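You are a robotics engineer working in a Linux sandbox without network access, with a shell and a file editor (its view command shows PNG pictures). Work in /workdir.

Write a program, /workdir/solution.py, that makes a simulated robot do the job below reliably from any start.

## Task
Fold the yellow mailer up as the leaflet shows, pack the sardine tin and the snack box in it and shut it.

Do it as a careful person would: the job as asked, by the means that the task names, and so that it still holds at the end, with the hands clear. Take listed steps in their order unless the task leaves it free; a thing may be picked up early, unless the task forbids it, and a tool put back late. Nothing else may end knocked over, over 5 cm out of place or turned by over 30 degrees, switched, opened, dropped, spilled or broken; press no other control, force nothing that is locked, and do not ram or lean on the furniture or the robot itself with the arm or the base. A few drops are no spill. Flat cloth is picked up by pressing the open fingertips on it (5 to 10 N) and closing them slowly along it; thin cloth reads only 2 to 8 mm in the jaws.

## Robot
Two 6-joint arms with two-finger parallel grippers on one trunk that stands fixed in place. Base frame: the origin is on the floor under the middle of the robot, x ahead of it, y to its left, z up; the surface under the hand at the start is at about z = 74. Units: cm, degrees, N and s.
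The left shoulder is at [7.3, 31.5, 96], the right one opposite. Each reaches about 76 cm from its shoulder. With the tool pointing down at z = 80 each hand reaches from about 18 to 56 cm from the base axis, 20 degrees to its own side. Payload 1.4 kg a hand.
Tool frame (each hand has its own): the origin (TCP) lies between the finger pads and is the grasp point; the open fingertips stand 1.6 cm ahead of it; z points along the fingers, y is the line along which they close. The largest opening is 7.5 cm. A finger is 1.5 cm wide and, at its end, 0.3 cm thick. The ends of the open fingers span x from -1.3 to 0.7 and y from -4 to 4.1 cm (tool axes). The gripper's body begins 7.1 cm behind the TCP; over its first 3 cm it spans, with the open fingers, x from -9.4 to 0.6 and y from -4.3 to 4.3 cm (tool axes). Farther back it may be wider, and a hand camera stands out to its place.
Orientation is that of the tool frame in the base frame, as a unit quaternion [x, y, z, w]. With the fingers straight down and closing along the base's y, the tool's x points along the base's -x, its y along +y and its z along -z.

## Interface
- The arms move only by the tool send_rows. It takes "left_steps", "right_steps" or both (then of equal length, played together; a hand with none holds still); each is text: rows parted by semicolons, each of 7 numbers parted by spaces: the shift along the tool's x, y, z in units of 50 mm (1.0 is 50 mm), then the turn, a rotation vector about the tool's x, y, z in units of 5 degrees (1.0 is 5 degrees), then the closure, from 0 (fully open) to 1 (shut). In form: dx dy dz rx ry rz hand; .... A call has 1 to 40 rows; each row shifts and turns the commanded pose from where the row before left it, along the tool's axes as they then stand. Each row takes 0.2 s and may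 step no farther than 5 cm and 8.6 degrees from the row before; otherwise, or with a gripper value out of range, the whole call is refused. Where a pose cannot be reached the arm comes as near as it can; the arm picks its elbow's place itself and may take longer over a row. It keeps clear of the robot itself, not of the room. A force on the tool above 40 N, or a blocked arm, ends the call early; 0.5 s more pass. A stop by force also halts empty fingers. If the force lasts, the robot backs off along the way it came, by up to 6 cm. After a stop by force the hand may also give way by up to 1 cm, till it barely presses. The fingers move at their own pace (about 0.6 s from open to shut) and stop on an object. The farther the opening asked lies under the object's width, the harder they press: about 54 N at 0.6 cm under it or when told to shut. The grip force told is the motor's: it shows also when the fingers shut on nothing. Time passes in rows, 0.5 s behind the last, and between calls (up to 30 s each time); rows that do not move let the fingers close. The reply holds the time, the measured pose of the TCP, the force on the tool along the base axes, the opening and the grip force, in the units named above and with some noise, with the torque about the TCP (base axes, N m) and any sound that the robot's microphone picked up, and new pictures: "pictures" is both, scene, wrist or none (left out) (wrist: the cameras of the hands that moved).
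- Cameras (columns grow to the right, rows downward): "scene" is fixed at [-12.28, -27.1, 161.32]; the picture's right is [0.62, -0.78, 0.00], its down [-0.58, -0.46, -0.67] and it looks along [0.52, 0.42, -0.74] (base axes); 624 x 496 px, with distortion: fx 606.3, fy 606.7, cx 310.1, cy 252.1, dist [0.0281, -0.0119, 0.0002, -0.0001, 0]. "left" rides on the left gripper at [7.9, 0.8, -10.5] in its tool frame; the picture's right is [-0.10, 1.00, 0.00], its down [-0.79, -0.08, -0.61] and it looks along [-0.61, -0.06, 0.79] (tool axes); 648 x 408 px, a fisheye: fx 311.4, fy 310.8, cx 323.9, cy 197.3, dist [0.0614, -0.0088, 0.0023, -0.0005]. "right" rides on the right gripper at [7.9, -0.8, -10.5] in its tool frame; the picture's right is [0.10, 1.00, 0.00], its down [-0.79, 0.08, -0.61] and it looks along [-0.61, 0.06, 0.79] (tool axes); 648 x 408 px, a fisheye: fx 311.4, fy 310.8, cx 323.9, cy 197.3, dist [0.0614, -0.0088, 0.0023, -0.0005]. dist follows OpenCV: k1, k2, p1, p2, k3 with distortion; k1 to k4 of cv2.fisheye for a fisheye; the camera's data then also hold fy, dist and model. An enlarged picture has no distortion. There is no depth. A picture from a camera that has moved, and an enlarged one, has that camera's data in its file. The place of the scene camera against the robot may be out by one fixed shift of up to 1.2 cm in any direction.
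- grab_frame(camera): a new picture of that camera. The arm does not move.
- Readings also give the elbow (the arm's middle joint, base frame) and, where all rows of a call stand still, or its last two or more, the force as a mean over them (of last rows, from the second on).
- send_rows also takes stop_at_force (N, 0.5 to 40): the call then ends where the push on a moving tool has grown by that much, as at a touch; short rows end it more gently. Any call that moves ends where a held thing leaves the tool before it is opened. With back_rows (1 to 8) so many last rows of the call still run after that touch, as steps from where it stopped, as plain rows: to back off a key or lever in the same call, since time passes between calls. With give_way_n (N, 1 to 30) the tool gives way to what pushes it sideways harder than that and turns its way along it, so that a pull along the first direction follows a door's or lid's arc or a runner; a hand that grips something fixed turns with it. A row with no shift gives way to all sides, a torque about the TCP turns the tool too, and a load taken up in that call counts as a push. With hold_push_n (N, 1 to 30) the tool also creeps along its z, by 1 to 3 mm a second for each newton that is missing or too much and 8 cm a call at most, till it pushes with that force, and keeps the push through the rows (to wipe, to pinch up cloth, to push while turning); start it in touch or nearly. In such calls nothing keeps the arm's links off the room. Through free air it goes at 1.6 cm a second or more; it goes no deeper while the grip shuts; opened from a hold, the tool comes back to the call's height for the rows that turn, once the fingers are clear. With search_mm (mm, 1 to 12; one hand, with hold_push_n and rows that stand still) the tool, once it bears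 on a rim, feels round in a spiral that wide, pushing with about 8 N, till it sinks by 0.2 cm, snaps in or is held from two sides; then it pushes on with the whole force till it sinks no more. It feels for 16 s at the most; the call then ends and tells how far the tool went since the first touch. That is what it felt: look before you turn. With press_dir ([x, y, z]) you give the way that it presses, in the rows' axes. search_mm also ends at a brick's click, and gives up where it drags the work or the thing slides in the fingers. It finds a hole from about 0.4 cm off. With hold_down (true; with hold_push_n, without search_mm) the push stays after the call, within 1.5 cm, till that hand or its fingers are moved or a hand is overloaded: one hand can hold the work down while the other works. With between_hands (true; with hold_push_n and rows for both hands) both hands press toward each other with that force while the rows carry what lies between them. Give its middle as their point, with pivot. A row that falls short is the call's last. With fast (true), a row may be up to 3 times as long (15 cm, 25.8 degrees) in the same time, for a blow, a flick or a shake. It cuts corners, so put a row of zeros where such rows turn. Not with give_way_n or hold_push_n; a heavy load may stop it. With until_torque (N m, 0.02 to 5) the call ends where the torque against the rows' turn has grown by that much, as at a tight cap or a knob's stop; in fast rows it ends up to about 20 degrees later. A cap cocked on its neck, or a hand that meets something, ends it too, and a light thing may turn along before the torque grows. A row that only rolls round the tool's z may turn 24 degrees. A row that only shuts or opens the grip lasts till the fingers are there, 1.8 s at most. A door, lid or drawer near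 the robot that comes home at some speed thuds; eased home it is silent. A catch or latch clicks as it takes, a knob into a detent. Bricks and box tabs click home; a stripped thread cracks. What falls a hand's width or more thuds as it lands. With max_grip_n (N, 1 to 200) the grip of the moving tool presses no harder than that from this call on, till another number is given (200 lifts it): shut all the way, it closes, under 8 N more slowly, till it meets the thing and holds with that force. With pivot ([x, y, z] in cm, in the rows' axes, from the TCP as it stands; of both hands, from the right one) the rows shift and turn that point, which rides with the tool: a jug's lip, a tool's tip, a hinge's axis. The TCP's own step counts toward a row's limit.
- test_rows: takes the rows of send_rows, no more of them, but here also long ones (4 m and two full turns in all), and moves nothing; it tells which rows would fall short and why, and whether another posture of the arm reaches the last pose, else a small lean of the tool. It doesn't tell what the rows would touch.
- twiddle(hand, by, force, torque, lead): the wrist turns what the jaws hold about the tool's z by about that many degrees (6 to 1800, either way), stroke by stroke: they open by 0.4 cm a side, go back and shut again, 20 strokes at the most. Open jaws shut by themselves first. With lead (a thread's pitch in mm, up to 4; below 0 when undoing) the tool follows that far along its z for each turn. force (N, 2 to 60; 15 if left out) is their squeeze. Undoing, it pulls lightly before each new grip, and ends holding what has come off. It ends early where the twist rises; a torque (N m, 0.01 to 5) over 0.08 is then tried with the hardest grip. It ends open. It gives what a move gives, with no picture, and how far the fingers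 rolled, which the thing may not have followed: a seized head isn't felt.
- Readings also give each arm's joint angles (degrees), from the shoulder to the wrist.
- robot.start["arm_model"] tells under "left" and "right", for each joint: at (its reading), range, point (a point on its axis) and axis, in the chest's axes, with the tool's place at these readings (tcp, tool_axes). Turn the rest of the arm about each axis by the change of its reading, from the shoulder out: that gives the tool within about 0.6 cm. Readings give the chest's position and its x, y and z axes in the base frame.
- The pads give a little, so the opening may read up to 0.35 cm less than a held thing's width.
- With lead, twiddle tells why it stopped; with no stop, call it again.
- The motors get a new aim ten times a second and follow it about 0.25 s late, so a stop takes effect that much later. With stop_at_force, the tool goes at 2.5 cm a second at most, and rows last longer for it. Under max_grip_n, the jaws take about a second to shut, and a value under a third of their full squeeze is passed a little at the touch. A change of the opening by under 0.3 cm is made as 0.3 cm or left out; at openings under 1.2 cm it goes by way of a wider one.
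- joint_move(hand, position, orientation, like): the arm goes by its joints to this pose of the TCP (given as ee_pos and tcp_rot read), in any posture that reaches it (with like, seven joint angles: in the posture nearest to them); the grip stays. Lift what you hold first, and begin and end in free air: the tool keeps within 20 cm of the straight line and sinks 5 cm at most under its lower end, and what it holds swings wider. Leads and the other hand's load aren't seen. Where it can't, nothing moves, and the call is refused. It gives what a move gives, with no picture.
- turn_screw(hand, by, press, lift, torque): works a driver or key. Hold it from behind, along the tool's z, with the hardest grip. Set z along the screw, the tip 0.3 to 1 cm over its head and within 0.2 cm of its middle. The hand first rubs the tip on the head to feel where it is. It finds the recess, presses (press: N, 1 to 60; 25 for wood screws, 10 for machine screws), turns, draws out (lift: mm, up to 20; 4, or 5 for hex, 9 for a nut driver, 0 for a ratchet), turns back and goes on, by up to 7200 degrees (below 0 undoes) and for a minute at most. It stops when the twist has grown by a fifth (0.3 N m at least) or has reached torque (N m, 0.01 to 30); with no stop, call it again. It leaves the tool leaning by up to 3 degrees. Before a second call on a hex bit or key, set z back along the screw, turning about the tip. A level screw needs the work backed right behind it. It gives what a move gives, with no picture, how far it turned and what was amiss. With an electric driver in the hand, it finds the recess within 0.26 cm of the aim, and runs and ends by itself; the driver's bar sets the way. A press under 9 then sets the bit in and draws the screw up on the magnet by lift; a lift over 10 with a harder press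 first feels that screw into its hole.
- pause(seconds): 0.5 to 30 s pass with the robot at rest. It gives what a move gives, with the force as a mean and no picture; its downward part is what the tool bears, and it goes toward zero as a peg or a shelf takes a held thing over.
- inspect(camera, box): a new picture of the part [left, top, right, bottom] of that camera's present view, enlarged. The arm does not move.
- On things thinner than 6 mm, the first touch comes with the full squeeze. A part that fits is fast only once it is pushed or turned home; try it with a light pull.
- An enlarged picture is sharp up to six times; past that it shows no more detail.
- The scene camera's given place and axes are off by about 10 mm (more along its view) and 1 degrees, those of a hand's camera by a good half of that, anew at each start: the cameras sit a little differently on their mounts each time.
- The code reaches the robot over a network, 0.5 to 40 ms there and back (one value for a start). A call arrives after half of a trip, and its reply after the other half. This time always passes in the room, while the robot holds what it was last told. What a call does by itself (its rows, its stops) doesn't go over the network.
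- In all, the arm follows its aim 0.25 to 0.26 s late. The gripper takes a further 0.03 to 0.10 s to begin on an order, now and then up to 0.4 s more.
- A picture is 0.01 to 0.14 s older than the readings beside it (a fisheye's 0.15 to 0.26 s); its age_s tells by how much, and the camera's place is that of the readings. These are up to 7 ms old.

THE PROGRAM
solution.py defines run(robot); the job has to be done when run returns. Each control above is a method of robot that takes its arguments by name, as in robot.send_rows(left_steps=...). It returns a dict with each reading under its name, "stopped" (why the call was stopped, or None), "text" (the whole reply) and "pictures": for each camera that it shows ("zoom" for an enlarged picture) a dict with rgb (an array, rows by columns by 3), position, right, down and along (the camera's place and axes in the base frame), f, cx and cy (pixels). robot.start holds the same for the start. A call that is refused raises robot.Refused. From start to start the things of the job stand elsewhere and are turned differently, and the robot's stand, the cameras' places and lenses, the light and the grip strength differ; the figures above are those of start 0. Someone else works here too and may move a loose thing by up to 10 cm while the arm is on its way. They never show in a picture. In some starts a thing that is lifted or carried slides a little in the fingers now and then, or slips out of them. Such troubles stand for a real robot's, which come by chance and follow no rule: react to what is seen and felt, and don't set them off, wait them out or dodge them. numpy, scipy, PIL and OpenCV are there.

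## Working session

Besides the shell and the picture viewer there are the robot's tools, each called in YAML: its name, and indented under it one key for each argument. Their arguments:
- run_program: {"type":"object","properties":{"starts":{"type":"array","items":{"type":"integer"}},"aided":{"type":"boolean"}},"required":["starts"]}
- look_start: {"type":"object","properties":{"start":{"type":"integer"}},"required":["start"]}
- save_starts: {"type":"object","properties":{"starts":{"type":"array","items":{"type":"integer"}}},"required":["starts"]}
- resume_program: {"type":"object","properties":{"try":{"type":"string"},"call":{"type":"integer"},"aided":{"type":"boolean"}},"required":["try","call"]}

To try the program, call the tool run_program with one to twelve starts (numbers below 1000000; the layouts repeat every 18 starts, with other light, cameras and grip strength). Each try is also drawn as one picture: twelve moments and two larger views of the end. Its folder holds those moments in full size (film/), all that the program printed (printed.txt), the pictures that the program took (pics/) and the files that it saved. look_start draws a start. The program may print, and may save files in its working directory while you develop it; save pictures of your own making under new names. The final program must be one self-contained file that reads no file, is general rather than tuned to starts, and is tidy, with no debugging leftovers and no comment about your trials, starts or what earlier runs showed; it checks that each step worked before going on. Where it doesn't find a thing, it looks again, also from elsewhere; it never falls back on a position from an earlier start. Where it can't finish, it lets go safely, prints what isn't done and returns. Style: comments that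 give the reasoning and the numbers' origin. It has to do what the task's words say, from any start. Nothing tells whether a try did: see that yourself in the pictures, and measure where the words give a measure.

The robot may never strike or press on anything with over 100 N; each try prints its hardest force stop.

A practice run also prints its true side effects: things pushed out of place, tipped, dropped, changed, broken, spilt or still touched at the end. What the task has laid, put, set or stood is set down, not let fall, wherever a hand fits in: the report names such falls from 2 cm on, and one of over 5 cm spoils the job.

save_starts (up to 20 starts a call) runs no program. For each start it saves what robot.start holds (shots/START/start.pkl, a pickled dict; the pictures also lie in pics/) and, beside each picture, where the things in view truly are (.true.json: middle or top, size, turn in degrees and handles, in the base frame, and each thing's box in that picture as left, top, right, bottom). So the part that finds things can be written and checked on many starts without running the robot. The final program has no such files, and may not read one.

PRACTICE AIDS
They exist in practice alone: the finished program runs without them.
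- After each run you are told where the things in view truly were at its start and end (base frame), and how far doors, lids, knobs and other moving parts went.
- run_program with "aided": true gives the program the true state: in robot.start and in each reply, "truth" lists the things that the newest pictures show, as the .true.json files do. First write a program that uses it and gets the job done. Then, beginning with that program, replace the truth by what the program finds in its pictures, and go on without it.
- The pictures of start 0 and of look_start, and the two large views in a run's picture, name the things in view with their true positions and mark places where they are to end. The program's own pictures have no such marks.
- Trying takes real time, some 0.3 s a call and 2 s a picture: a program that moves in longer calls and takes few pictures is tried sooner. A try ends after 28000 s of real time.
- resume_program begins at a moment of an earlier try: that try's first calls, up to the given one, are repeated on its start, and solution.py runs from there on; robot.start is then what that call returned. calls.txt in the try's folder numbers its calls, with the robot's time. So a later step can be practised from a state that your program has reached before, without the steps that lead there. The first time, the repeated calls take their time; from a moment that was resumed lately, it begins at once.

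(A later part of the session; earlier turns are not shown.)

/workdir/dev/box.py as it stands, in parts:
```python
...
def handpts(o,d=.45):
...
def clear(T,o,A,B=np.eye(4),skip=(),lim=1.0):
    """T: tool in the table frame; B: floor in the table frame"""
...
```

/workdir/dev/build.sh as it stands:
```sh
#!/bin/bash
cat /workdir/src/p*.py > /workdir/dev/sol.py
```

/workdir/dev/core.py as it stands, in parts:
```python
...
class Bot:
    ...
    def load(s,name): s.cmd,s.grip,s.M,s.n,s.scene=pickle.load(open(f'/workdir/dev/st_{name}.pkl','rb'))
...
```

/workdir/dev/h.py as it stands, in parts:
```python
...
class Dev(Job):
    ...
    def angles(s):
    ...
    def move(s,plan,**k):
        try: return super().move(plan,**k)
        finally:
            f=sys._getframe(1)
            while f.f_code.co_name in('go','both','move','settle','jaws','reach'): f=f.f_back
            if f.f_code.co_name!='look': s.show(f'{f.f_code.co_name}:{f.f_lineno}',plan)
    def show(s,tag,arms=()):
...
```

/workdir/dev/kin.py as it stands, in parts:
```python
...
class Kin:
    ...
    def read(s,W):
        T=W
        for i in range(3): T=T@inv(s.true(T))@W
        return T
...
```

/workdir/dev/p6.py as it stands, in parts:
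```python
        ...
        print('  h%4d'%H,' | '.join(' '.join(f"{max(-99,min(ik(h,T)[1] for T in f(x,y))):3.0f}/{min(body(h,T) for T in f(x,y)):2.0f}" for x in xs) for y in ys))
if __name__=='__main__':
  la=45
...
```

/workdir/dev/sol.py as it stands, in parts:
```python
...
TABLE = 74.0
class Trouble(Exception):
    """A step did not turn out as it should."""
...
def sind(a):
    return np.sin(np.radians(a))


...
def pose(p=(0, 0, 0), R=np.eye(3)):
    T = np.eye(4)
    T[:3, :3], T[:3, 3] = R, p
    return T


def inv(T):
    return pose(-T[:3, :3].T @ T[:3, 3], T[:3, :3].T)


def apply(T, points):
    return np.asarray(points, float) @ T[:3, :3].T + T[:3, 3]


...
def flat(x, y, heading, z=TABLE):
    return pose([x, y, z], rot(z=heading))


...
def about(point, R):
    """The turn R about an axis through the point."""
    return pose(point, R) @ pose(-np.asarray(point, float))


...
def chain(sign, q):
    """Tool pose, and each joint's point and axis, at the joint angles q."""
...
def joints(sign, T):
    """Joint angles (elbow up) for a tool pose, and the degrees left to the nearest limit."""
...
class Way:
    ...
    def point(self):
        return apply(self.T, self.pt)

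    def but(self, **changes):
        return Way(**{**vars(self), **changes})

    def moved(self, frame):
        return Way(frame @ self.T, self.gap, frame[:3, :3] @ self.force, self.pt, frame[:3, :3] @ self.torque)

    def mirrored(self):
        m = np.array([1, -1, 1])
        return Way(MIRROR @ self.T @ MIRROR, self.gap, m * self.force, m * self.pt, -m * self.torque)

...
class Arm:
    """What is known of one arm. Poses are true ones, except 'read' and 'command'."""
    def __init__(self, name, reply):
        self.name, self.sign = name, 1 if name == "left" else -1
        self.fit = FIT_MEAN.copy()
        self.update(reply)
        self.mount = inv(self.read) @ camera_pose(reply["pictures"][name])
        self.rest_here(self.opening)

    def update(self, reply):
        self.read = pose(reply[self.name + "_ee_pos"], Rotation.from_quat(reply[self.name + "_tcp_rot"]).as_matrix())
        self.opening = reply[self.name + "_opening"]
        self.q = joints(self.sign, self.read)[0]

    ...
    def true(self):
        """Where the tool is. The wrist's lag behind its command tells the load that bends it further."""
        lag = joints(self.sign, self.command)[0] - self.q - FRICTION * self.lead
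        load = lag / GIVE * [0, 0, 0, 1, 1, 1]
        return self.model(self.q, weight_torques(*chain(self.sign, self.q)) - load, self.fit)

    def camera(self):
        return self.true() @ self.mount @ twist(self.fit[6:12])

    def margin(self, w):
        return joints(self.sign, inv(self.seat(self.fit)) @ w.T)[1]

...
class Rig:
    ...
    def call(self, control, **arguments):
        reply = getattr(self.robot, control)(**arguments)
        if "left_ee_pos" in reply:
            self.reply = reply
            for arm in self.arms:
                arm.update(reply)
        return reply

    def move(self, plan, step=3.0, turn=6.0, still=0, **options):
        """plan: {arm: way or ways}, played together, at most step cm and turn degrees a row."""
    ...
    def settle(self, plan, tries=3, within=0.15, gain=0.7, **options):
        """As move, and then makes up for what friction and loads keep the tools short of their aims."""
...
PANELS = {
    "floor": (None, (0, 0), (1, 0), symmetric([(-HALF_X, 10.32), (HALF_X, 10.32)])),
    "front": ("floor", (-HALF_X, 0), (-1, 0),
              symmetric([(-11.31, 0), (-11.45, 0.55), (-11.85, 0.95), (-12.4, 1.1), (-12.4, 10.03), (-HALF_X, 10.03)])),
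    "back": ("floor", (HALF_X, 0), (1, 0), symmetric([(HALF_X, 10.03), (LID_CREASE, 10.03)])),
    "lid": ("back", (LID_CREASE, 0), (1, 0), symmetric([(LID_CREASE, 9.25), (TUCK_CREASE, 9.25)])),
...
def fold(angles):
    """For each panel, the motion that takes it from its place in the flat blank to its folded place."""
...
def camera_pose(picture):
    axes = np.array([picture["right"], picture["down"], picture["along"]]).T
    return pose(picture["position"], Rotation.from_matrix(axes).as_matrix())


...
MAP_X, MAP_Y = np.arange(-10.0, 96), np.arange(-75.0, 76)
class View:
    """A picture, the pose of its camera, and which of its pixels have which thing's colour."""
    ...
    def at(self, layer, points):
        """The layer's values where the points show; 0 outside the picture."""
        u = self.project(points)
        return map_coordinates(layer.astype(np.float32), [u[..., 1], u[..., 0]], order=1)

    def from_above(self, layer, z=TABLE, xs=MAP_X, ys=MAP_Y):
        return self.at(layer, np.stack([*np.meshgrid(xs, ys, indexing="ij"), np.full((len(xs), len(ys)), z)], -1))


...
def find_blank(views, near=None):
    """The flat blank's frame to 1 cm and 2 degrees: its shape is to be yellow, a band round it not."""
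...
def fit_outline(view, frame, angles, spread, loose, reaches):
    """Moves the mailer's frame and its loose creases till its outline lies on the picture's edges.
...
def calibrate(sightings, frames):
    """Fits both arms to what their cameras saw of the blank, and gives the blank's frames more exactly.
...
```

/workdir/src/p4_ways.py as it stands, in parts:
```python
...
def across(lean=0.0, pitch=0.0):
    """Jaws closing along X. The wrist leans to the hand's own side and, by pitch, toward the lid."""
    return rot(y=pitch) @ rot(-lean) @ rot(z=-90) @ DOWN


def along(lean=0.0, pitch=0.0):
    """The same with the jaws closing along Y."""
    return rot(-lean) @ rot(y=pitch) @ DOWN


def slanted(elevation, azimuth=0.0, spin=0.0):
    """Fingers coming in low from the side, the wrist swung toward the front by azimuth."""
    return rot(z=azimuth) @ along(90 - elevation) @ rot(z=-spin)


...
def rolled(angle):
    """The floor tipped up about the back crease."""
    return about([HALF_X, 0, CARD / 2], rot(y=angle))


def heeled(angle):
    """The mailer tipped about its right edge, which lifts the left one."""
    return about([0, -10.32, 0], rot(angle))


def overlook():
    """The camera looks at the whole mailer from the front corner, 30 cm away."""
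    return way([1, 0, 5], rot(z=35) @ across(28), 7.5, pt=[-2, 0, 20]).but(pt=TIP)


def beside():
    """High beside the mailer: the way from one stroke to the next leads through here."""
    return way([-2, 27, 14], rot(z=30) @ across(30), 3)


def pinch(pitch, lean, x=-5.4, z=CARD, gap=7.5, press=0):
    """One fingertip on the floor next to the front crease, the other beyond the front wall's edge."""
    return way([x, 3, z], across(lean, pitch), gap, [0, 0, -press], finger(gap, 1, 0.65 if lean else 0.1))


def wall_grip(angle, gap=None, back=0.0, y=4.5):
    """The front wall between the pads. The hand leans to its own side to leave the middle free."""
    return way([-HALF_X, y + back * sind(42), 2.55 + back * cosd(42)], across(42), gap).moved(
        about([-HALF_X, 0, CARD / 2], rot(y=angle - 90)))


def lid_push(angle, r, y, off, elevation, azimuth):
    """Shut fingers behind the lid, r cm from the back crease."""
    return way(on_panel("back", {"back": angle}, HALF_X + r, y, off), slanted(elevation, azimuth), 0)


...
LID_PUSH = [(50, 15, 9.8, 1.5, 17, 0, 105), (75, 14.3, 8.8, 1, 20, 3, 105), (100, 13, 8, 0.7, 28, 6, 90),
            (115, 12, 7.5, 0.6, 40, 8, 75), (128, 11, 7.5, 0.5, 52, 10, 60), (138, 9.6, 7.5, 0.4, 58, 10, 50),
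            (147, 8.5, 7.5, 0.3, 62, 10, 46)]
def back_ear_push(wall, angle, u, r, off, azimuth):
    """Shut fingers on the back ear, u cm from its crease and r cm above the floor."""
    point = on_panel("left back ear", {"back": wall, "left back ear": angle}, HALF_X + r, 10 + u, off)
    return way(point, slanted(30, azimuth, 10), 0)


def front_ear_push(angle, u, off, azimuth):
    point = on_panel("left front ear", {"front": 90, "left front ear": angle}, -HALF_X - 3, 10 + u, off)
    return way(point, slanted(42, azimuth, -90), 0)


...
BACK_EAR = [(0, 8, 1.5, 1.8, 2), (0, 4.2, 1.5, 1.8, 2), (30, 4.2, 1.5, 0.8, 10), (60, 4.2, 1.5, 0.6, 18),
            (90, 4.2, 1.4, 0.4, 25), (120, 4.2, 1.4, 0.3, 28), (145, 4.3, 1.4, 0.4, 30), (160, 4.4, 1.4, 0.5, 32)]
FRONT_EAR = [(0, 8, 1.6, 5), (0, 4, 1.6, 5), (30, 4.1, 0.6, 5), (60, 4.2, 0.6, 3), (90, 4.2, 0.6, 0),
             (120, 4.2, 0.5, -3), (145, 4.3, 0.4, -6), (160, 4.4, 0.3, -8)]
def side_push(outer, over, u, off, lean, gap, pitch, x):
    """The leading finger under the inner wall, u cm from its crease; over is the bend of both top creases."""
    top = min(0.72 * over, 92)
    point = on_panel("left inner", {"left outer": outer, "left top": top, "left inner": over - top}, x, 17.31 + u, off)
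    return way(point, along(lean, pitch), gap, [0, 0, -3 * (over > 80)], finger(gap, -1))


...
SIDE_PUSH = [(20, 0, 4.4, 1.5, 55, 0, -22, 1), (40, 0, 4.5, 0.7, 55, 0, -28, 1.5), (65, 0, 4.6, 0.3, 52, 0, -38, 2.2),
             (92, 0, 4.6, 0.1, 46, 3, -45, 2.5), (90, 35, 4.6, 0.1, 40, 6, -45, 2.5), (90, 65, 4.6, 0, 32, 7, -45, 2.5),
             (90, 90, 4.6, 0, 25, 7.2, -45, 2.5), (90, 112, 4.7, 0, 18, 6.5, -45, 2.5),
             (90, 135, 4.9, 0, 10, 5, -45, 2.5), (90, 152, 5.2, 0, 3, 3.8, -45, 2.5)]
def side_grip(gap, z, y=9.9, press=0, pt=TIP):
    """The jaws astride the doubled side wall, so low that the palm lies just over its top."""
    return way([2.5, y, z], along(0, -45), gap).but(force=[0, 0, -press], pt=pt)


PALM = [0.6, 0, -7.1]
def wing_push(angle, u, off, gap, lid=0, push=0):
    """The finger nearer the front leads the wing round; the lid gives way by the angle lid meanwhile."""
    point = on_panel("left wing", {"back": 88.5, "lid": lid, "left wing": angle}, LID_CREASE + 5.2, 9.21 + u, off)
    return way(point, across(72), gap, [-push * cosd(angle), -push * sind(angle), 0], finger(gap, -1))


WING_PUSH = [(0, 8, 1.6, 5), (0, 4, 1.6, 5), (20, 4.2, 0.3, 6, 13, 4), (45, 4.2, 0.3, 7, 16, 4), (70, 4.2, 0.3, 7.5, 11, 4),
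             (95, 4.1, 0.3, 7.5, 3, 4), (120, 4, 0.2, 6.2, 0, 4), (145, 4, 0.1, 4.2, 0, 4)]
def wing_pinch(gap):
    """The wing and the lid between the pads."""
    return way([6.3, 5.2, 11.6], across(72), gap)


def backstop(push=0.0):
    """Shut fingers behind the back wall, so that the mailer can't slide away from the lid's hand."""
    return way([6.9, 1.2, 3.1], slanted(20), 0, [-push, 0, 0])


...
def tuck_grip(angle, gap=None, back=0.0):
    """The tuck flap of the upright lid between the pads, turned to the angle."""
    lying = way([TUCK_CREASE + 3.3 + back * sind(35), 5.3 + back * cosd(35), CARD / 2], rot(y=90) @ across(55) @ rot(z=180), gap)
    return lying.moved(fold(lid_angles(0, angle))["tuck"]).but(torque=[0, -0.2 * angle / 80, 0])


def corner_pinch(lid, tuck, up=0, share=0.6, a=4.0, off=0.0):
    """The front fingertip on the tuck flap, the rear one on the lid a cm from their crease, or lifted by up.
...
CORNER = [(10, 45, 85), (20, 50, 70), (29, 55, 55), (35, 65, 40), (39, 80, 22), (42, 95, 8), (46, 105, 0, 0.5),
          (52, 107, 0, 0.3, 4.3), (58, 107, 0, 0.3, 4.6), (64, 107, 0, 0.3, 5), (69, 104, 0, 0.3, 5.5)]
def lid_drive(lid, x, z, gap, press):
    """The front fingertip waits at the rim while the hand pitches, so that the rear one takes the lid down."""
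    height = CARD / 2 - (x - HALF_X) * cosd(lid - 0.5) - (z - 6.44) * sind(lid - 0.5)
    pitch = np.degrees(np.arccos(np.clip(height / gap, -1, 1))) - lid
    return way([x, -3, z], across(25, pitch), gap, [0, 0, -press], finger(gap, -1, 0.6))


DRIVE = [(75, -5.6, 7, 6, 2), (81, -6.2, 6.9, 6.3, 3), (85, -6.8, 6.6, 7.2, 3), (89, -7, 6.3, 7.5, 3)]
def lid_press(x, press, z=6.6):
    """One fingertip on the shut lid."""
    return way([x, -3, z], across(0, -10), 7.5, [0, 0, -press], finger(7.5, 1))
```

View /tmp/v.png

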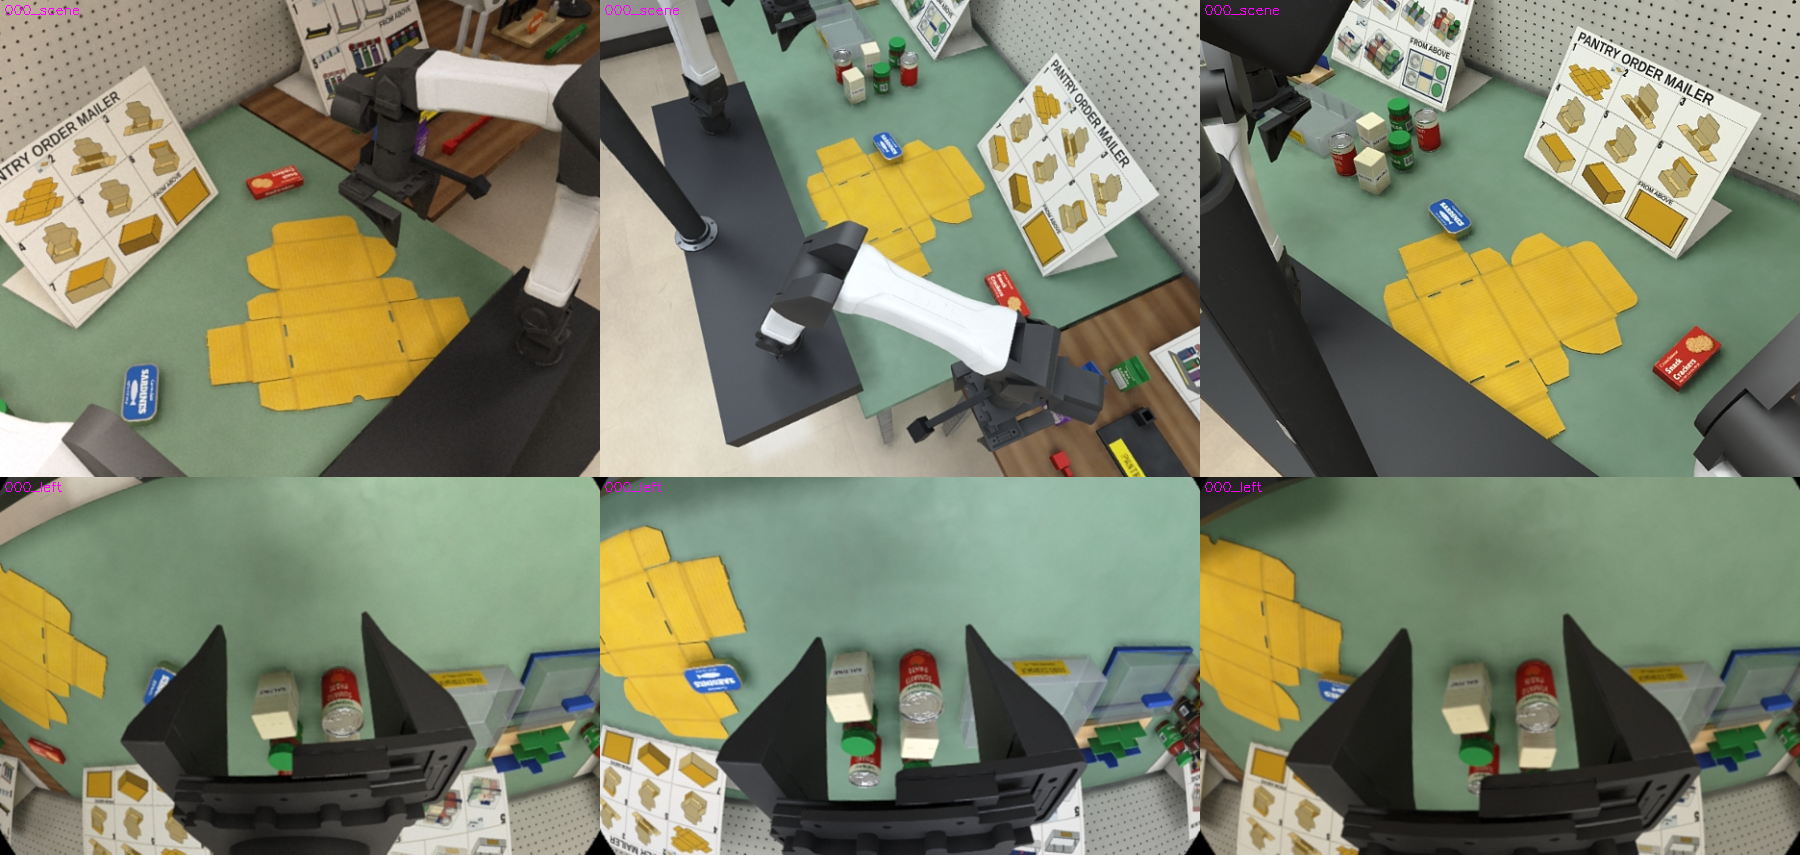

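```bash
cd /workdir/dev; cat > /tmp/m.py <<'E'
import sys;sys.path.insert(0,'/workdir/dev')
from sol import *
import pickle
ims=[]
for i in range(18):
    S=pickle.load(open(f'/workdir/shots/{i}/start.pkl','rb'));V=[View(p,camera_pose(p)) for p in S['pictures'].values()]
    g=np.max([v.from_above(v.green) for v in V],0);y=np.max([v.from_above(v.yellow) for v in V],0);o=np.max([v.from_above(~(v.dark|v.green|v.yellow)) for v in V],0)
    im=np.zeros(g.shape+(3,),np.uint8);im[o>.5]=(200,200,200);im[g>.5]=(90,160,60);im[y>.5]=(0,200,240)
    im=cv2.resize(im[::-1,::-1],None,fx=2,fy=2,interpolation=0).copy()
    for x in(20,40,60): cv2.line(im,(0,(95-x)*2),(302,(95-x)*2),(255,0,255),1)
    for x in(-40,0,40): cv2.line(im,((75-x)*2,0),((75-x)*2,212),(255,0,255),1)
    cv2.putText(im,str(i),(4,200),0,.7,(255,255,255),2);ims.append(im)
cv2.imwrite('/tmp/v.png',np.vstack([np.hstack(ims[i:i+6]) for i in(0,6,12)]))
E
python3 /tmp/m.py
```

```text
(no output)
```

View /tmp/v.png

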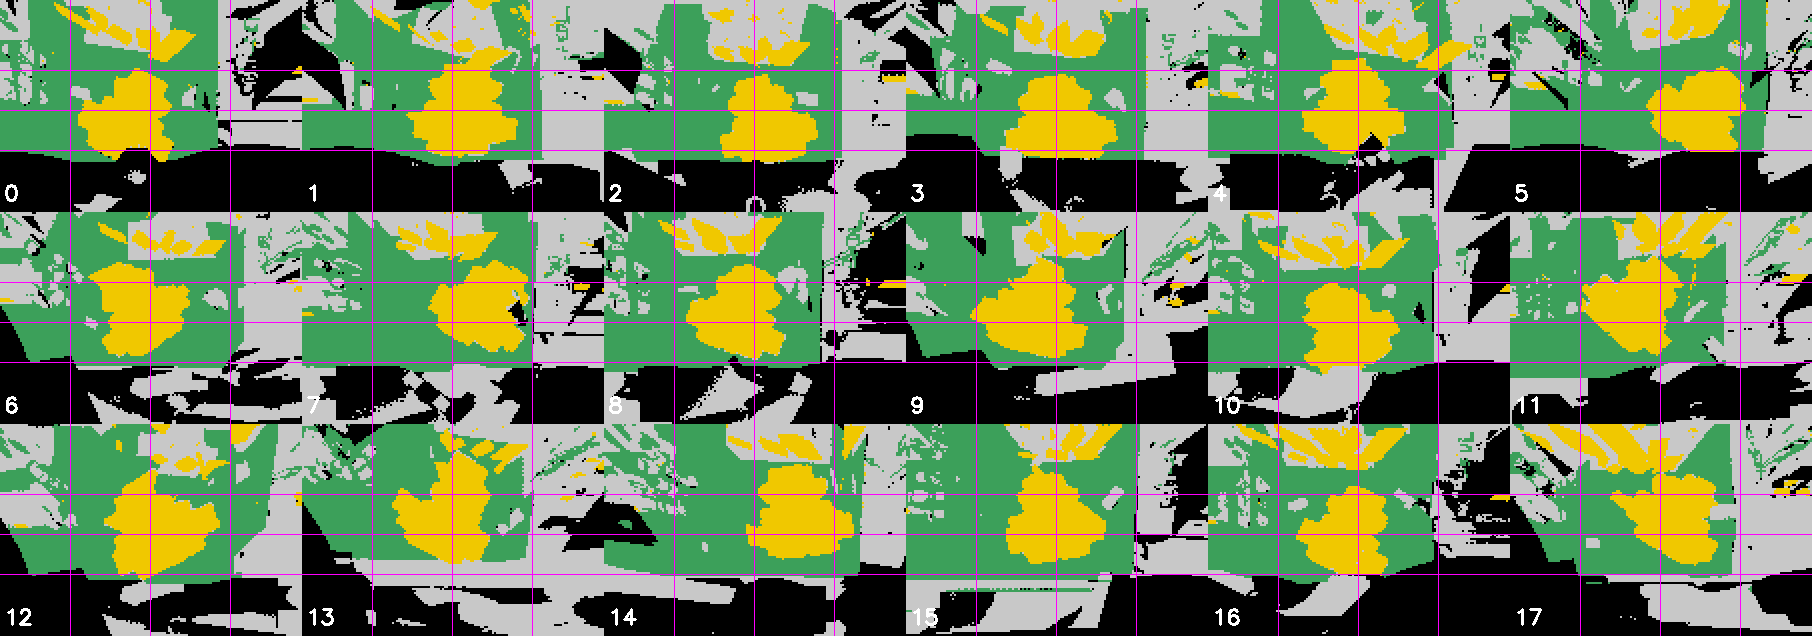

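```bash
cd /workdir; python3 - <<'E'
p='src/p4_ways.py';s=open(p).read()
s=s.replace('''    """The mailer tipped about its right edge, which lifts the left one."""
    return about([0, -10.32, 0], rot(angle))''','''    """The mailer tipped about the floor's edge on the hand's own side, which lifts the other side."""
    return about([0, 10.32, 0], rot(-angle))''')
s=s.replace('''def wall_grip(angle, gap=None, back=0.0, y=4.5):''','''def wall_grip(angle, gap=None, back=0.0):''').replace("way([-HALF_X, y + back * sind(42)","way([-HALF_X, 4.2 + back * sind(42)")
open(p,'w').write(s)
E
cat > src/p5_job.py <<'E'


# ---------------------------------------------------------------- the job

# Views of the blank that tell most about the arms: the tool's lean away from the shoulder, its
# lean to the outside, its roll, and the distance from the TCP to the blank.
FIRST_VIEWS = [(-10, 0, 0, 17), (-10, -20, -50, 15), (-25, 30, 50, 15), (-25, 0, 100, 15)]
SECOND_VIEWS = [(-10, -20, -100, 15), (-25, 0, -100, 15), (-10, 30, -50, 15), (-30, 50, 60, 20), (-40, 30, 100, 15),
                (-10, 0, 100, 15)]


class Job(Rig):

    def __init__(self, robot):
        super().__init__(robot)
        self.box = None                                 # the mailer's frame
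        self.angles = dict.fromkeys(PANELS, 0.0)        # its creases
        self.holder = self.offset = None                # the arm that holds the front wall, and how exactly
        self.views, self.frames, self.sightings = [], [], {arm: [] for arm in self.arms}

    # ---- moving in the mailer's frame

    def other(self, arm):
        return self.right if arm is self.left else self.left

    def placed(self, plan):
        return {arm: [(w if arm.sign > 0 else w.mirrored()).moved(self.box) for w in (ways if isinstance(ways, list) else [ways])]
                for arm, ways in plan.items()}

    def go(self, arm, ways, **options):
        return self.move(self.placed({arm: ways}), **options)

    def reach(self, arm, ways, **options):
        return self.settle(self.placed({arm: ways}), **options)

    def travel(self, arm, ways):
        """Fast, through free air."""
        arm.trim = np.zeros(6)
        self.go(arm, ways, step=4, turn=8)

    def jaws(self, arm, gap, **options):
        return self.move({arm: arm.aim.but(gap=gap)}, **options)

    def wait(self, seconds):
        self.call("pause", seconds=seconds)

    def where(self, arm, point=TIP):
        """A point of the tool in the mailer's frame."""
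        return apply(inv(self.box) @ arm.true(), point)

    def rest(self, *arms):
        """High and to its own side, out of the other arm's way."""
        for arm in arms:
            arm.trim = np.zeros(6)
        self.move({arm: way([30, 38 * arm.sign, TABLE + 20], rot(z=-30 * arm.sign) @ DOWN, 7.5) for arm in arms}, step=4, turn=8)

    # ---- looking

    def look(self, arm):
        self.move({arm: arm.aim}, still=2)          # the picture is a quarter of a second old
        return View(self.call("grab_frame", camera=arm.name)["pictures"][arm.name], arm.camera())

    def look_from_scene(self):
        picture = self.call("grab_frame", camera="scene")["pictures"]["scene"]
        return View(picture, camera_pose(picture))

    def viewpoint(self, arm, target, lean, aside, roll, distance):
        toward = np.degrees(np.arctan2(target[1] - 30 * arm.sign, target[0] - 6))
        R = rot(z=toward) @ rot(y=lean) @ rot(-aside * arm.sign) @ rot(z=roll * arm.sign) @ DOWN
        return way(target, R, 7.5, pt=[-4, 0, distance]).but(pt=TIP)

    def search(self):
        self.views = [View(p, camera_pose(p)) for p in self.robot.start["pictures"].values()]
        self.rest(*self.arms)
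        self.views += [self.look_from_scene()] + [self.look(arm) for arm in self.arms]
        self.box = find_blank(self.views)
        if self.box is None:
            raise Trouble("the mailer is not to be seen")

    def survey(self, viewpoints):
        """Both cameras look at the flat blank from several sides, to learn where the hands truly are."""
        self.frames.append(self.box)
        for arm in self.arms:
            for viewpoint in viewpoints:
                targets = [self.box[:3, 3] * (1 - t) + t * np.array([38, 5 * arm.sign, TABLE]) for t in (0, 0.4, 0.8)]
                ways = [w for w in (self.viewpoint(arm, p + [2, 0, 0], *viewpoint) for p in targets) if arm.margin(w) > 6]
                if not ways:
                    continue
                self.move({arm: ways[0]}, step=4, turn=8)
                view = self.look(arm)
                self.views.append(view)
                frame = find_blank([view], self.box)
                if frame is None:
                    continue
                frame, _, count, _ = fit_outline(view, frame, {}, [3, 3, 3, 6, 6, 6], {}, (24, 12, 6, 3))
                if count >= 90:
                    self.sightings[arm].append((arm.q, view, inv(view.camera) @ frame, len(self.frames) - 1))
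            self.rest(arm)
        self.frames, self.misses = calibrate(self.sightings, self.frames)
        self.box = self.frames[-1]

    def locate(self, arm, **loose):
        """Looks at the mailer, and corrects its frame and the angles of the loose creases."""
        self.travel(arm, overlook())
        self.measure(self.look(arm), {name.replace("_", " "): spread for name, spread in loose.items()})
        if self.holder:
            self.note_grip()

    # ---- holding and moving the mailer

    def drag(self, goal):
        """The open fingertips press on the floor panel and slide the flat blank to the goal."""
        arm = self.left if self.box[1, 3] + goal[1, 3] > -10 else self.right
        touch = way([0, 0, CARD], rot(z=20) @ across(), 7.5)
        self.travel(arm, touch.moved(pose([0, 0, 9])))
        self.reach(arm, touch.moved(pose([0, 0, 1])))
        self.go(arm, touch.but(force=[0, 0, -8]), step=0.2, still=1)
        self.box = goal
        self.reach(arm, touch.but(force=[0, 0, -8]), step=1, turn=2, within=0.6)
        self.go(arm, [touch, touch.moved(pose([0, 0, 9]))])
        self.rest(arm)

    def implied(self):
        """The mailer's frame as the holding hand's pose implies it."""
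        grip = wall_grip(90) if self.holder.sign > 0 else wall_grip(90).mirrored()
        frame, crease = self.holder.true() @ inv(grip.T), [-HALF_X, grip.point[1], CARD / 2]
        turn = np.degrees(np.arctan2(-frame[0, 1], frame[1, 1]))
        return flat(*(apply(frame, crease) - rot(z=turn) @ crease)[:2], turn)

    def note_grip(self):
        self.offset = inv(self.box) @ self.implied()

    def follow(self):
        self.box = self.implied() @ inv(self.offset)

    def held(self, angle=90, motion=np.eye(4)):
        """The holding hand's way for the front wall at this angle and the mailer so moved."""
        self.angles["front"] = angle
        return wall_grip(angle).moved(motion @ (self.offset if self.holder.sign > 0 else MIRROR @ self.offset @ MIRROR))

    def take_hold(self, arm):
        gap = 3 if self.angles["front"] > 85 else 7.5
        angle = min(90, self.angles["front"] + 15)
        self.travel(arm, [wall_grip(angle, gap, 13), wall_grip(angle, gap, 6.5)])
        self.reach(arm, wall_grip(angle, gap), step=2)
        self.jaws(arm, 0, still=1, max_grip_n=200)
        if not 0.1 < arm.opening < 0.5:
            raise Trouble("the front wall is not between the fingers")
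        self.holder = arm
        self.note_grip()

    def let_go(self):
        arm = self.holder
        self.reach(arm, self.held())
        self.follow()
        self.jaws(arm, 2.8, still=1)
        self.holder = None
        self.go(arm, wall_grip(90, back=12))

    def carry(self, x, y, turn, angle=90):
        lifted = self.held(angle, pose([0, 0, 0.4]))
        self.go(self.holder, lifted)
        self.box = flat(x, y, turn)
        self.go(self.holder, lifted, step=1, turn=2)
        self.reach(self.holder, self.held(angle))
        self.follow()

    def work_place(self, arm):
        """The mailer's y at which the arm has room to come in low from its side."""
        return min(-2, self.room["left"] - 42) if arm is self.left else max(2, self.room["right"] + 39)

    # ---- folding

    def raise_front_wall(self):
        """A flat wall can't be got under. So the jaws span it from crease to edge and tip it up, a little more each time."""
        arm = self.left
        for _ in range(6):
            self.locate(self.right, front=12)
            if self.angles["front"] > 52:
                return
            lean, tip = (0, 28) if self.angles["front"] < 8 else (20, 48)
            self.travel(arm, pinch(-2.5, lean, z=9))
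            self.reach(arm, pinch(-2.5, lean, z=1))
            self.go(arm, pinch(-2.5, lean, press=25), step=0.1)
            self.jaws(arm, 2, still=2, max_grip_n=12)
            gap = arm.opening
            x = self.where(arm, pinch(0, lean, gap=gap).pt)[0]
            self.go(arm, pinch(tip, lean, x, gap=gap, press=25 - tip / 5).but(gap=2), turn=3)
            self.wait(4)
            self.angles["front"] = 0.55 * self.angles["front"] + (14 if lean == 0 else 24 if gap > 5.5 else 48)
            self.go(arm, [pinch(0, lean, x, press=10), pinch(0, lean, z=0.8)], max_grip_n=200)
            self.travel(arm, [pinch(0, lean, z=9), way([-8, 20, 12], across(20))])
        raise Trouble("the front wall stays down")

    def break_back_crease(self):
        """One hand pins the back wall while the other tips the floor up; laid down again, the lid stands off the bench."""
        arm = self.other(self.holder)
        pin = way([9.7, 6.5, CARD], across(25), 0)
        self.travel(arm, [beside(), pin.moved(pose([0, 6, 10]))])
        self.reach(arm, pin.moved(pose([0, 0, 1])))
        self.go(arm, pin.but(force=[0, 0, -16]), step=0.15)
        # The front wall leans outward meanwhile, which keeps its hand off the other one.
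        ways = [self.held(wall, rolled(floor)) for floor, wall in ((12, 78), (25, 66), (40, 56), (55, 48), (70, 44))]
        self.go(self.holder, ways, step=1.5, turn=3)
        self.wait(8)
        self.go(self.holder, ways[3:1:-1], step=1.5, turn=3)
        self.go(arm, [pin, pin.moved(pose([-1, 13, 11]))])
        self.go(self.holder, ways[1::-1], step=1.5, turn=3)
        self.reach(self.holder, self.held())
        self.follow()
        self.angles["back"] = 28

    def raise_back_wall(self):
        """The lid is pushed over to 145 degrees and kept there, so that the back wall stays nearly upright."""
        arm, start = self.other(self.holder), self.angles["back"] + 2
        entry = [lid_push(start, 15, y, 2.2, 16, 0) for y in (17.5, 10.5)]
        self.travel(arm, [beside(), entry[0].moved(pose([-3, 3, 6]))])
        self.reach(arm, entry[0])
        self.go(arm, entry[1], step=1.5)
        rows = [row for row in LID_PUSH if row[0] > start + 10]
        last = lid_push(149, 8.3, 7.5, 0, 62, 10).but(force=[-1.5, 0, -3])
        self.move(self.placed({arm: [lid_push(*row[:6]) for row in rows] + [last],
                               self.holder: [self.held(row[6]) for row in rows]}), step=1.5, turn=4)
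        self.wait(20)
        rows = LID_PUSH[-2:0:-1]
        self.move(self.placed({arm: [lid_push(*row[:6]) for row in rows],
                               self.holder: [self.held(min(90, row[6])) for row in rows]}), step=2)
        self.go(arm, lid_push(75, 14.3, 20, 1, 20, 3))
        self.reach(self.holder, self.held())
        self.follow()
        self.angles["back"] = 82
        self.travel(arm, beside())

    def fold_ears(self, arm):
        self.travel(arm, [beside(), way([-8, 19, 6], slanted(42, 5, -90), 0)])
        ways = [front_ear_push(*row) for row in FRONT_EAR]
        self.reach(arm, ways[0])
        self.go(arm, ways[1:], step=1.5, still=12)
        self.go(arm, ways[-2:3:-1] + [way([-1, 14, 5], slanted(42, 0, -90))], step=2)
        self.angles[arm.name + " front ear"] = 88
        self.follow()
        self.travel(arm, [way([-1, 20, 9], slanted(42, 0, -60)), way([9, 22, 7], slanted(30, 2, 10))])
        ways = [back_ear_push(self.angles["back"], *row) for row in BACK_EAR]
        self.reach(arm, ways[0])
        self.go(arm, ways[1:], step=1.5, still=12)
        self.go(arm, ways[-2:3:-1] + [way([0, 14, 4], slanted(30, 20, 10)), way([2, 19, 5], slanted(28, 8, 5))], step=2)
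        self.angles[arm.name + " back ear"] = 88
        self.follow()

    def straighten_back_wall(self, arm):
        """An ear can't be rolled in while its wall leans by more than 8 degrees."""
        ways = [way([x, y, 3.5], slanted(24), 0) for x, y in ((9.5, 18), (9.5, 8.5), (6.5, 8.5))]
        self.go(arm, ways[:2])
        self.go(arm, ways[2].but(force=[-3, 0, 0]), step=0.5)
        self.wait(5)
        self.go(arm, ways[1::-1])
        self.angles["back"] = 84
        self.follow()

    def roll_side(self, arm):
        self.travel(arm, way([1, 27, 6], along(58, -22), 0))
        self.go(self.holder, self.held(90, heeled(10)), step=1, turn=2)
        self.reach(arm, way([1, 26, 1.2], along(58, -22)))
        self.go(arm, way([1, 21.8, 1.2], along(58, -22)))
        ways = [side_push(*row) for row in SIDE_PUSH]
        self.move(self.placed({arm: ways[0], self.holder: self.held()}), step=1, turn=2)
        for w in ways[1:]:
            self.go(arm, w, step=1.5)
        self.reach(arm, side_grip(3.2, 1.2, 9.3, press=3), step=0.7, within=0.5, tries=2)
        self.go(arm, side_grip(0, 1.2), still=2, max_grip_n=200)
        if arm.opening > 1.0:
            raise Trouble(f"the {arm.name} wall doesn't fold double")
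        # A light grip guides the inner wall down while the palm presses its tabs into their slots.
        self.jaws(arm, 0, max_grip_n=10)
        heard = "".join(self.go(arm, side_grip(0, 0.8, press=press, pt=PALM), step=0.3, still=2) for press in (12, 20, 28))
        self.go(arm, side_grip(0, 1.6), step=0.5)
        self.jaws(arm, 3, max_grip_n=200)
        self.go(arm, side_grip(3, 9).moved(pose([-2.5, 0, 0])))
        self.angles.update({f"{arm.name} {name}": 90 for name in ("front ear", "back ear", "outer", "top", "inner")}, back=88.5)
        self.follow()
        self.travel(arm, beside())
        return heard.count("click")

    def fold_wing(self, arm):
        aside = way([2, 22, 12], across(65), 5)
        self.travel(arm, [beside(), aside])
        ways = [wing_push(*row) for row in WING_PUSH]
        self.reach(arm, ways[0])
        self.go(arm, ways[1:], step=1.5)
        self.go(arm, wing_pinch(3.2), step=1, still=1)
        self.jaws(arm, 1.7, max_grip_n=20)
        self.wait(4)
        self.go(arm, [wing_push(*row[:4]) for row in WING_PUSH[:4:-1]] + [wing_push(60, 5, 0.6, 7.5), aside], step=1.5, max_grip_n=200)
        self.angles[arm.name + " wing"] = 93
        self.follow()
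        self.travel(arm, beside())

    def place_backstop(self, arm):
        self.travel(arm, [beside(), way([10, 19, 8], slanted(20), 0), backstop().moved(pose([3, 14, 1])), backstop().moved(pose([2, 0, 0.5]))])
        self.reach(arm, backstop(), step=1)

    def remove_backstop(self, arm):
        self.travel(arm, [backstop().moved(pose([2, 0, 0.5])), backstop().moved(pose([3, 14, 1])), way([10, 19, 8], slanted(20)), beside()])

    def fold_tuck(self, arm):
        self.travel(arm, [way([0, 20, 26], rot(z=90) @ across(30), 4), tuck_grip(0, 4, 9)])
        self.reach(arm, tuck_grip(0, 4))
        self.jaws(arm, 0, still=1, max_grip_n=30)
        self.go(arm, [tuck_grip(angle) for angle in (20, 40, 60, 80)], turn=4)
        self.wait(3)
        self.go(arm, [tuck_grip(angle).but(torque=[0, 0, 0]) for angle in (60, 44)], turn=4)
        self.jaws(arm, 3, max_grip_n=200)
        self.go(arm, tuck_grip(44, 3, 9).but(torque=[0, 0, 0]))
        self.angles["tuck"] = 41

    def shut(self, arm):
        prop = self.other(arm)
        self.travel(arm, [way([-3, 8, 26], slanted(45, 25, -30), 7.5), corner_pinch(0, 41, 100, off=3)])
        self.reach(arm, corner_pinch(0, 41, 100, off=1))
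        box, propped = self.box, self.where(prop)[0]
        for w in [corner_pinch(*row) for row in CORNER] + [lid_drive(*row) for row in DRIVE]:
            self.box = box @ pose([apply(inv(box) @ prop.true(), TIP)[0] - propped, 0, 0])
            self.settle(self.placed({arm: w, prop: backstop(max(0, w.force[0])).moved(inv(self.box) @ box)}),
                        tries=2, within=0.45, gain=0.6, step=1, turn=4)
        arm.trim = np.zeros(6)
        for press in (6, 12):
            self.go(arm, lid_press(-0.8, press), step=1, still=2)
        self.go(arm, lid_press(-0.8, 0, 8))
        self.remove_backstop(prop)
        self.travel(arm, [lid_press(-0.8, 0, 14), beside()])
        self.angles.update(lid=90, tuck=90)

    # ---- the goods

    def pack(self, item, level):
        arm = self.pick(item)
        over = [way([0, y, z], across(arm.lean, -4)) for y, z in ((19, 9), (0, 9), (0, level + 1.4), (0, level + 0.3))]
        self.go(arm, over[:2])
        self.reach(arm, over[1])
        self.reach(arm, over[2], step=1.5)
        self.go(arm, over[3].but(force=[0, 0, -2]), step=0.4, still=1)
        self.jaws(arm, item.width + 0.7, still=1, max_grip_n=200)
        self.go(arm, [over[1], way([-4, 0, 12], across(arm.lean, -4))])
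        self.rest(arm)
E
```

```text
(no output)
```

```bash
cd /workdir; cat >> src/p5_job.py <<'E'

    def fold_up(self):
        self.raise_front_wall()
        self.take_hold(self.left)
        x, y = min(38.5, self.box[0, 3]), self.box[1, 3]
        self.carry(x, y, -5)
        self.locate(self.right)
        self.break_back_crease()
        self.carry(41, self.work_place(self.right), -15, 100)
        self.locate(self.right, back=6)
        self.raise_back_wall()
        for arm in (self.right, self.left):
            self.hold_for(arm, 39)
            self.locate(arm, back=5)
            self.fold_ears(arm)
            if self.angles["back"] < 86:
                self.straighten_back_wall(arm)
            self.roll_side(arm)

    def hold_for(self, arm, x, y=None):
        """The other hand holds the mailer where this one can work on it."""
        if self.holder is arm:
            self.let_go()
            self.travel(arm, beside())
        if self.holder is None:
            self.locate(self.other(arm))
            self.take_hold(self.other(arm))
        self.carry(x, self.work_place(arm) if y is None else y, -2 * arm.sign)

    def close_up(self):
        for arm in (self.right, self.left):
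            self.hold_for(arm, 40.5, -2 * arm.sign)
            self.locate(arm, lid=4)
            self.fold_wing(arm)
        self.carry(41, -2.5, -4)
        self.let_go()
        self.place_backstop(self.right)
        self.locate(self.left, lid=4)
        self.fold_tuck(self.left)
        self.shut(self.left)
E
dev/build.sh; cat > dev/dry.py <<'E'
import sys;sys.path.insert(0,'/workdir/dev')
import sol,pickle,box as OB
from sol import *
np.set_printoptions(suppress=True,precision=1,linewidth=200)
class R: start=pickle.load(open('/workdir/shots/15/start.pkl','rb'))
rec=[];ctx=['',False]
_rows=Arm.rows_to
def rows_to(a,w):
    s=_rows(a,w);rec.append((a,w,ctx[0],ctx[1],J.box,dict(J.angles),J.other(a).aim,J.other(a).aim_q,a.aim_q));return s
Arm.rows_to=rows_to
Arm.true=lambda a:a.aim.T
SPH=np.array([[np.cos(u)*np.cos(v),np.sin(u)*np.cos(v),np.sin(v)] for u in np.arange(0,6.28,.5) for v in(-1.57,-1,-.5,0,.5,1)])
def pts(a,w,q,d=.9):
    H=apply(w.T,OB.handpts(w.gap,d)[:,:3]);_,P,_=chain(a.sign,q)
    C=[P[4],P[3],(P[3]+P[4])/2]+[P[3]+(P[2]-P[3])*t for t in(.2,.4,.6,.8,1)]
    return H,np.concatenate([c+SPH*(4 if i<3 else 3.3) for i,c in enumerate(C)])
def pandist(n,Q):
    OB.PAN['_']=(0,0,0,PANELS[n][3]);return OB.pandist('_',Q)
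class Dry(Job):
    def call(s,c,**k):
        for a in s.arms: a.opening=max(.22,a.aim.gap) if a.aim.gap!=2 else 6.5
        return dict(text='',stopped=None)
    def move(s,plan,**k):
        f=sys._getframe(1);tr=False
        while f.f_code.co_name in('go','move','settle','jaws','reach','travel','rest'): tr|=f.f_code.co_name in('travel','rest');f=f.f_back
        ctx[:]=f'{f.f_code.co_name}:{f.f_lineno}',tr
        try: return super().move(plan,**k)
        except Trouble as e:
            print('TROUBLE',ctx[0],e,[[(joints(a.sign,w.T)[0].round().tolist()) for w in(ws if isinstance(ws,list) else [ws])] for a,ws in plan.items()])
            for a,ws in plan.items(): a.aim=(ws[-1] if isinstance(ws,list) else ws);a.aim=a.aim.but(gap=a.aim.gap if a.aim.gap is not None else 3)
            return ''
    def look(s,a): pass
    def measure(s,*a): pass
def report(lim=1.5):
    from scipy.spatial import cKDTree
    out={}
    for a,w,tag,tr,B,A,ow,oq,q in rec:
        H,W=pts(a,w,q);o=out.setdefault((tag,a.name[0],round(B[1,3])),{});P=np.r_[H,W]
        def note(k,v,l):
            if v<l: o[k]=round(min(o.get(k,99),v),1)
        note('ik',joints(a.sign,chain(a.sign,q)[0])[1],5)
        Q=P[(P[:,2]<95)&(np.abs(P[:,1])<34)]
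        if len(Q): note('body',Q[:,0].min(),18)
        note('other',cKDTree(np.concatenate(pts(J.other(a),ow,oq))).query(P)[0].min(),3)
        F=fold(A)
        for n in PANELS:
            if tr: note(n,pandist(n,apply(inv(B@F[n]),H)).min(),lim)
            note('W '+n,pandist(n,apply(inv(B@F[n]),W)).min(),1)
    for k,o in out.items():
        if o: print(k,o)
def sweep(sel=lambda t:True):
    Z=np.full((len(MAP_X),len(MAP_Y)),99.)
    for a,w,tag,tr,B,A,ow,oq,q in rec:
        if not sel(tag): continue
        P=np.concatenate(pts(a,w,q,.6));i=np.round(P[:,0]-MAP_X[0]).astype(int);j=np.clip(np.round(P[:,1]-MAP_Y[0]).astype(int),0,150);np.minimum.at(Z,(i,j),P[:,2]-TABLE)
    return Z
def setup(x0=38,y0=-2,left=45,right=-40):
    global J
    rec.clear();J=Dry(R);J.box=flat(x0,y0,-5);J.room=dict(left=left,right=right);J.rest(*J.arms);rec.clear();return J
if __name__=='__main__':
    J=setup(*map(float,sys.argv[1:]));J.fold_up();J.let_go();J.rest(*J.arms);n=len(rec);J.close_up();report();print(len(rec)*.2,'s')
    del rec[n:];Z=sweep()
    for x in range(72,18,-2): print(x,''.join((f'{int(max(0,z)):x}' if z<12 else '.') for z in Z[int(x-MAP_X[0]):int(x-MAP_X[0])+2,125:25:-1].min(0)))
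    print('   '+''.join(f'{y:<10}' for y in range(50,-50,-10)))
E
python3 dev/dry.py
```

```text
Traceback (most recent call last):
  File "/workdir/dev/dry.py", line 61, in <module>
    J=setup(*map(float,sys.argv[1:]));J.fold_up();J.let_go();J.rest(*J.arms);n=len(rec);J.close_up();report();print(len(rec)*.2,'s')
  File "/workdir/dev/dry.py", line 59, in setup
    rec.clear();J=Dry(R);J.box=flat(x0,y0,-5);J.room=dict(left=left,right=right);J.rest(*J.arms);rec.clear();return J
                  ~~~^^^
  File "/workdir/dev/sol.py", line 751, in __init__
    super().__init__(robot)
    ~~~~~~~~~~~~~~~~^^^^^^^
  File "/workdir/dev/sol.py", line 236, in __init__
    self.left, self.right = self.arms = [Arm(name, robot.start) for name in ("left", "right")]
                                         ~~~^^^^^^^^^^^^^^^^^^^
  File "/workdir/dev/sol.py", line 170, in __init__
    self.rest_here(self.opening)
    ~~~~~~~~~~~~~~^^^^^^^^^^^^^^
  File "/workdir/dev/sol.py", line 179, in rest_here
    self.aim = Way(self.true(), gap)
                   ~~~~~~~~~^^
  File "/workdir/dev/dry.py", line 11, in <lambda>
    Arm.true=lambda a:a.aim.T
                      ^^^^^
AttributeError: 'Arm' object has no attribute 'aim'
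```

```bash
cd /workdir; sed -i 's/^Arm.true=lambda a:a.aim.T/Arm.true=lambda a:a.aim.T if hasattr(a,"aim") else a.read/' dev/dry.py; time python3 dev/dry.py 2>&1 | cut -c1-220
```

```text
Traceback (most recent call last):
  File "/workdir/dev/dry.py", line 61, in <module>
    J=setup(*map(float,sys.argv[1:]));J.fold_up();J.let_go();J.rest(*J.arms);n=len(rec);J.close_up();report();print(len(rec)*.2,'s')
                                      ~~~~~~~~~^^
  File "/workdir/dev/sol.py", line 1083, in fold_up
    self.raise_front_wall()
    ~~~~~~~~~~~~~~~~~~~~~^^
  File "/workdir/dev/sol.py", line 929, in raise_front_wall
    raise Trouble("the front wall stays down")
sol.Trouble: the front wall stays down
real	0m0.835s
user	0m0.897s
sys	0m0.092s
```

```bash
cd /workdir; sed -i 's/if a.aim.gap!=2 else 6.5/if a.aim.gap!=2 else (6.5 if s.angles["front"]<25 else 4.3)/' dev/dry.py; time python3 dev/dry.py 2>&1 | cut -c1-220
```

```text
TROUBLE fold_tuck:1042 the left arm can't reach there [[[-21.0, 6.0, 92.0, 53.0, 9.0, -15.0], [-4.0, 39.0, 68.0, 74.0, -55.0, -89.0]]]
('raise_front_wall:918', 'l', -2) {'other': np.float64(0.2)}
('raise_front_wall:919', 'l', -2) {'other': np.float64(0.2)}
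('raise_front_wall:920', 'l', -2) {'other': np.float64(0.2)}
('raise_front_wall:921', 'l', -2) {'other': np.float64(0.5)}
('raise_front_wall:924', 'l', -2) {'other': np.float64(0.1), 'ik': np.float64(-4.6)}
('raise_front_wall:927', 'l', -2) {'other': np.float64(0.2)}
('raise_front_wall:928', 'l', -2) {'other': np.float64(0.1), 'front': np.float64(1.4)}
('take_hold:880', 'l', -2) {'front': np.float64(1.5), 'left front ear': np.float64(1.2), 'left outer': np.float64(1.3), 'left top': np.float64(0.7), 'left inner': np.float64(0.7)}
('raise_back_wall:958', 'l', 2) {'body': np.float64(16.4)}
('raise_back_wall:962', 'l', 2) {'body': np.float64(17.0)}
('take_hold:880', 'r', 2) {'front': np.float64(1.5), 'right front ear': np.float64(1.2), 'right outer': np.float64(1.3), 'right top': np.float64(0.7), 'right inner': np.float64(0.7)}
('fold_tuck:1042', 'l', -2) {'ik': np.float64(1.4)}
('shut:1054', 'l', -2) {'tuck': np.float64(1.4)}
('shut:1066', 'l', -2) {'right wing': np.float64(1.3), 'tuck': np.float64(0.4)}
228.8 s
72 ....................................................................................................
70 ....................................................................................................
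68 ....................................................................................................
66 .......................................................................9............................
64 ......................................................................9655533433....................
62 .....................................................................655553333433434................
60 ..................................................................555555553343333344677799..........
58 ...................89776767666778............................8634343333433333333334555555587a.......
56 ..............aaa88753421111111135..........................753333333111000001133545555555587b......
54 ............aa866555554212111111134.........................443333331111001001333455555555577a......
52 ............a88655445442111111111133....................baa4443332211111001111335445567777779b......
50 ............aa865555554222211111111112................9883333332111111111111124455555687999bb.......
48 ..............a866655543422111111111111.........bb....99332111111111121211112244556667788a..........
46 ............944343333434322212111111111344...bb999ab...73320011111111122112232343333343468a.........
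44 ...........b94434333333333221111111111111121111a8a9b.a11112221112211111112233333333332348aab........
42 ........a8876644333222221111111111111111110111149889a411110111122111111111111222222222366788b.......
40 ......b866666543222222221101010111122221100000236665532000001222111111010101122222222335666689a.....
38 ......a867666653322222212212123222222222222222344444443222222322222222321212212121213256666768a.....
36 ......98866666652424222333323333322222222212223233334442222222222222333333333321242424666686899.....
34 ........aa888a89867654333333345545543222211222222323223222345322345645543454333456768898a8a8b.......
32 ..............b85434333345543454323222222222232200022222223456322232345434554333343458b.............
30 ...............85434333347543454323222334432232200122233223456322232345434574333343458..............
28 ..............a55433334358987667643354443333321000123445433337788876676678985343333455a.............
26 ...............75454544667889888885545662222233001123445222229aa99b9988999876644545457..............
24 ...........................b999a999867674433363000123455333449abb........b..........................
22 ............................bb99bb....887.aa.5311034445556a.a.......................................
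20 ...............................................777778899............................................
   50        40        30        20        10        0         -10       -20       -30       -40       
real	0m20.859s
user	0m20.409s
sys	0m0.264s
```

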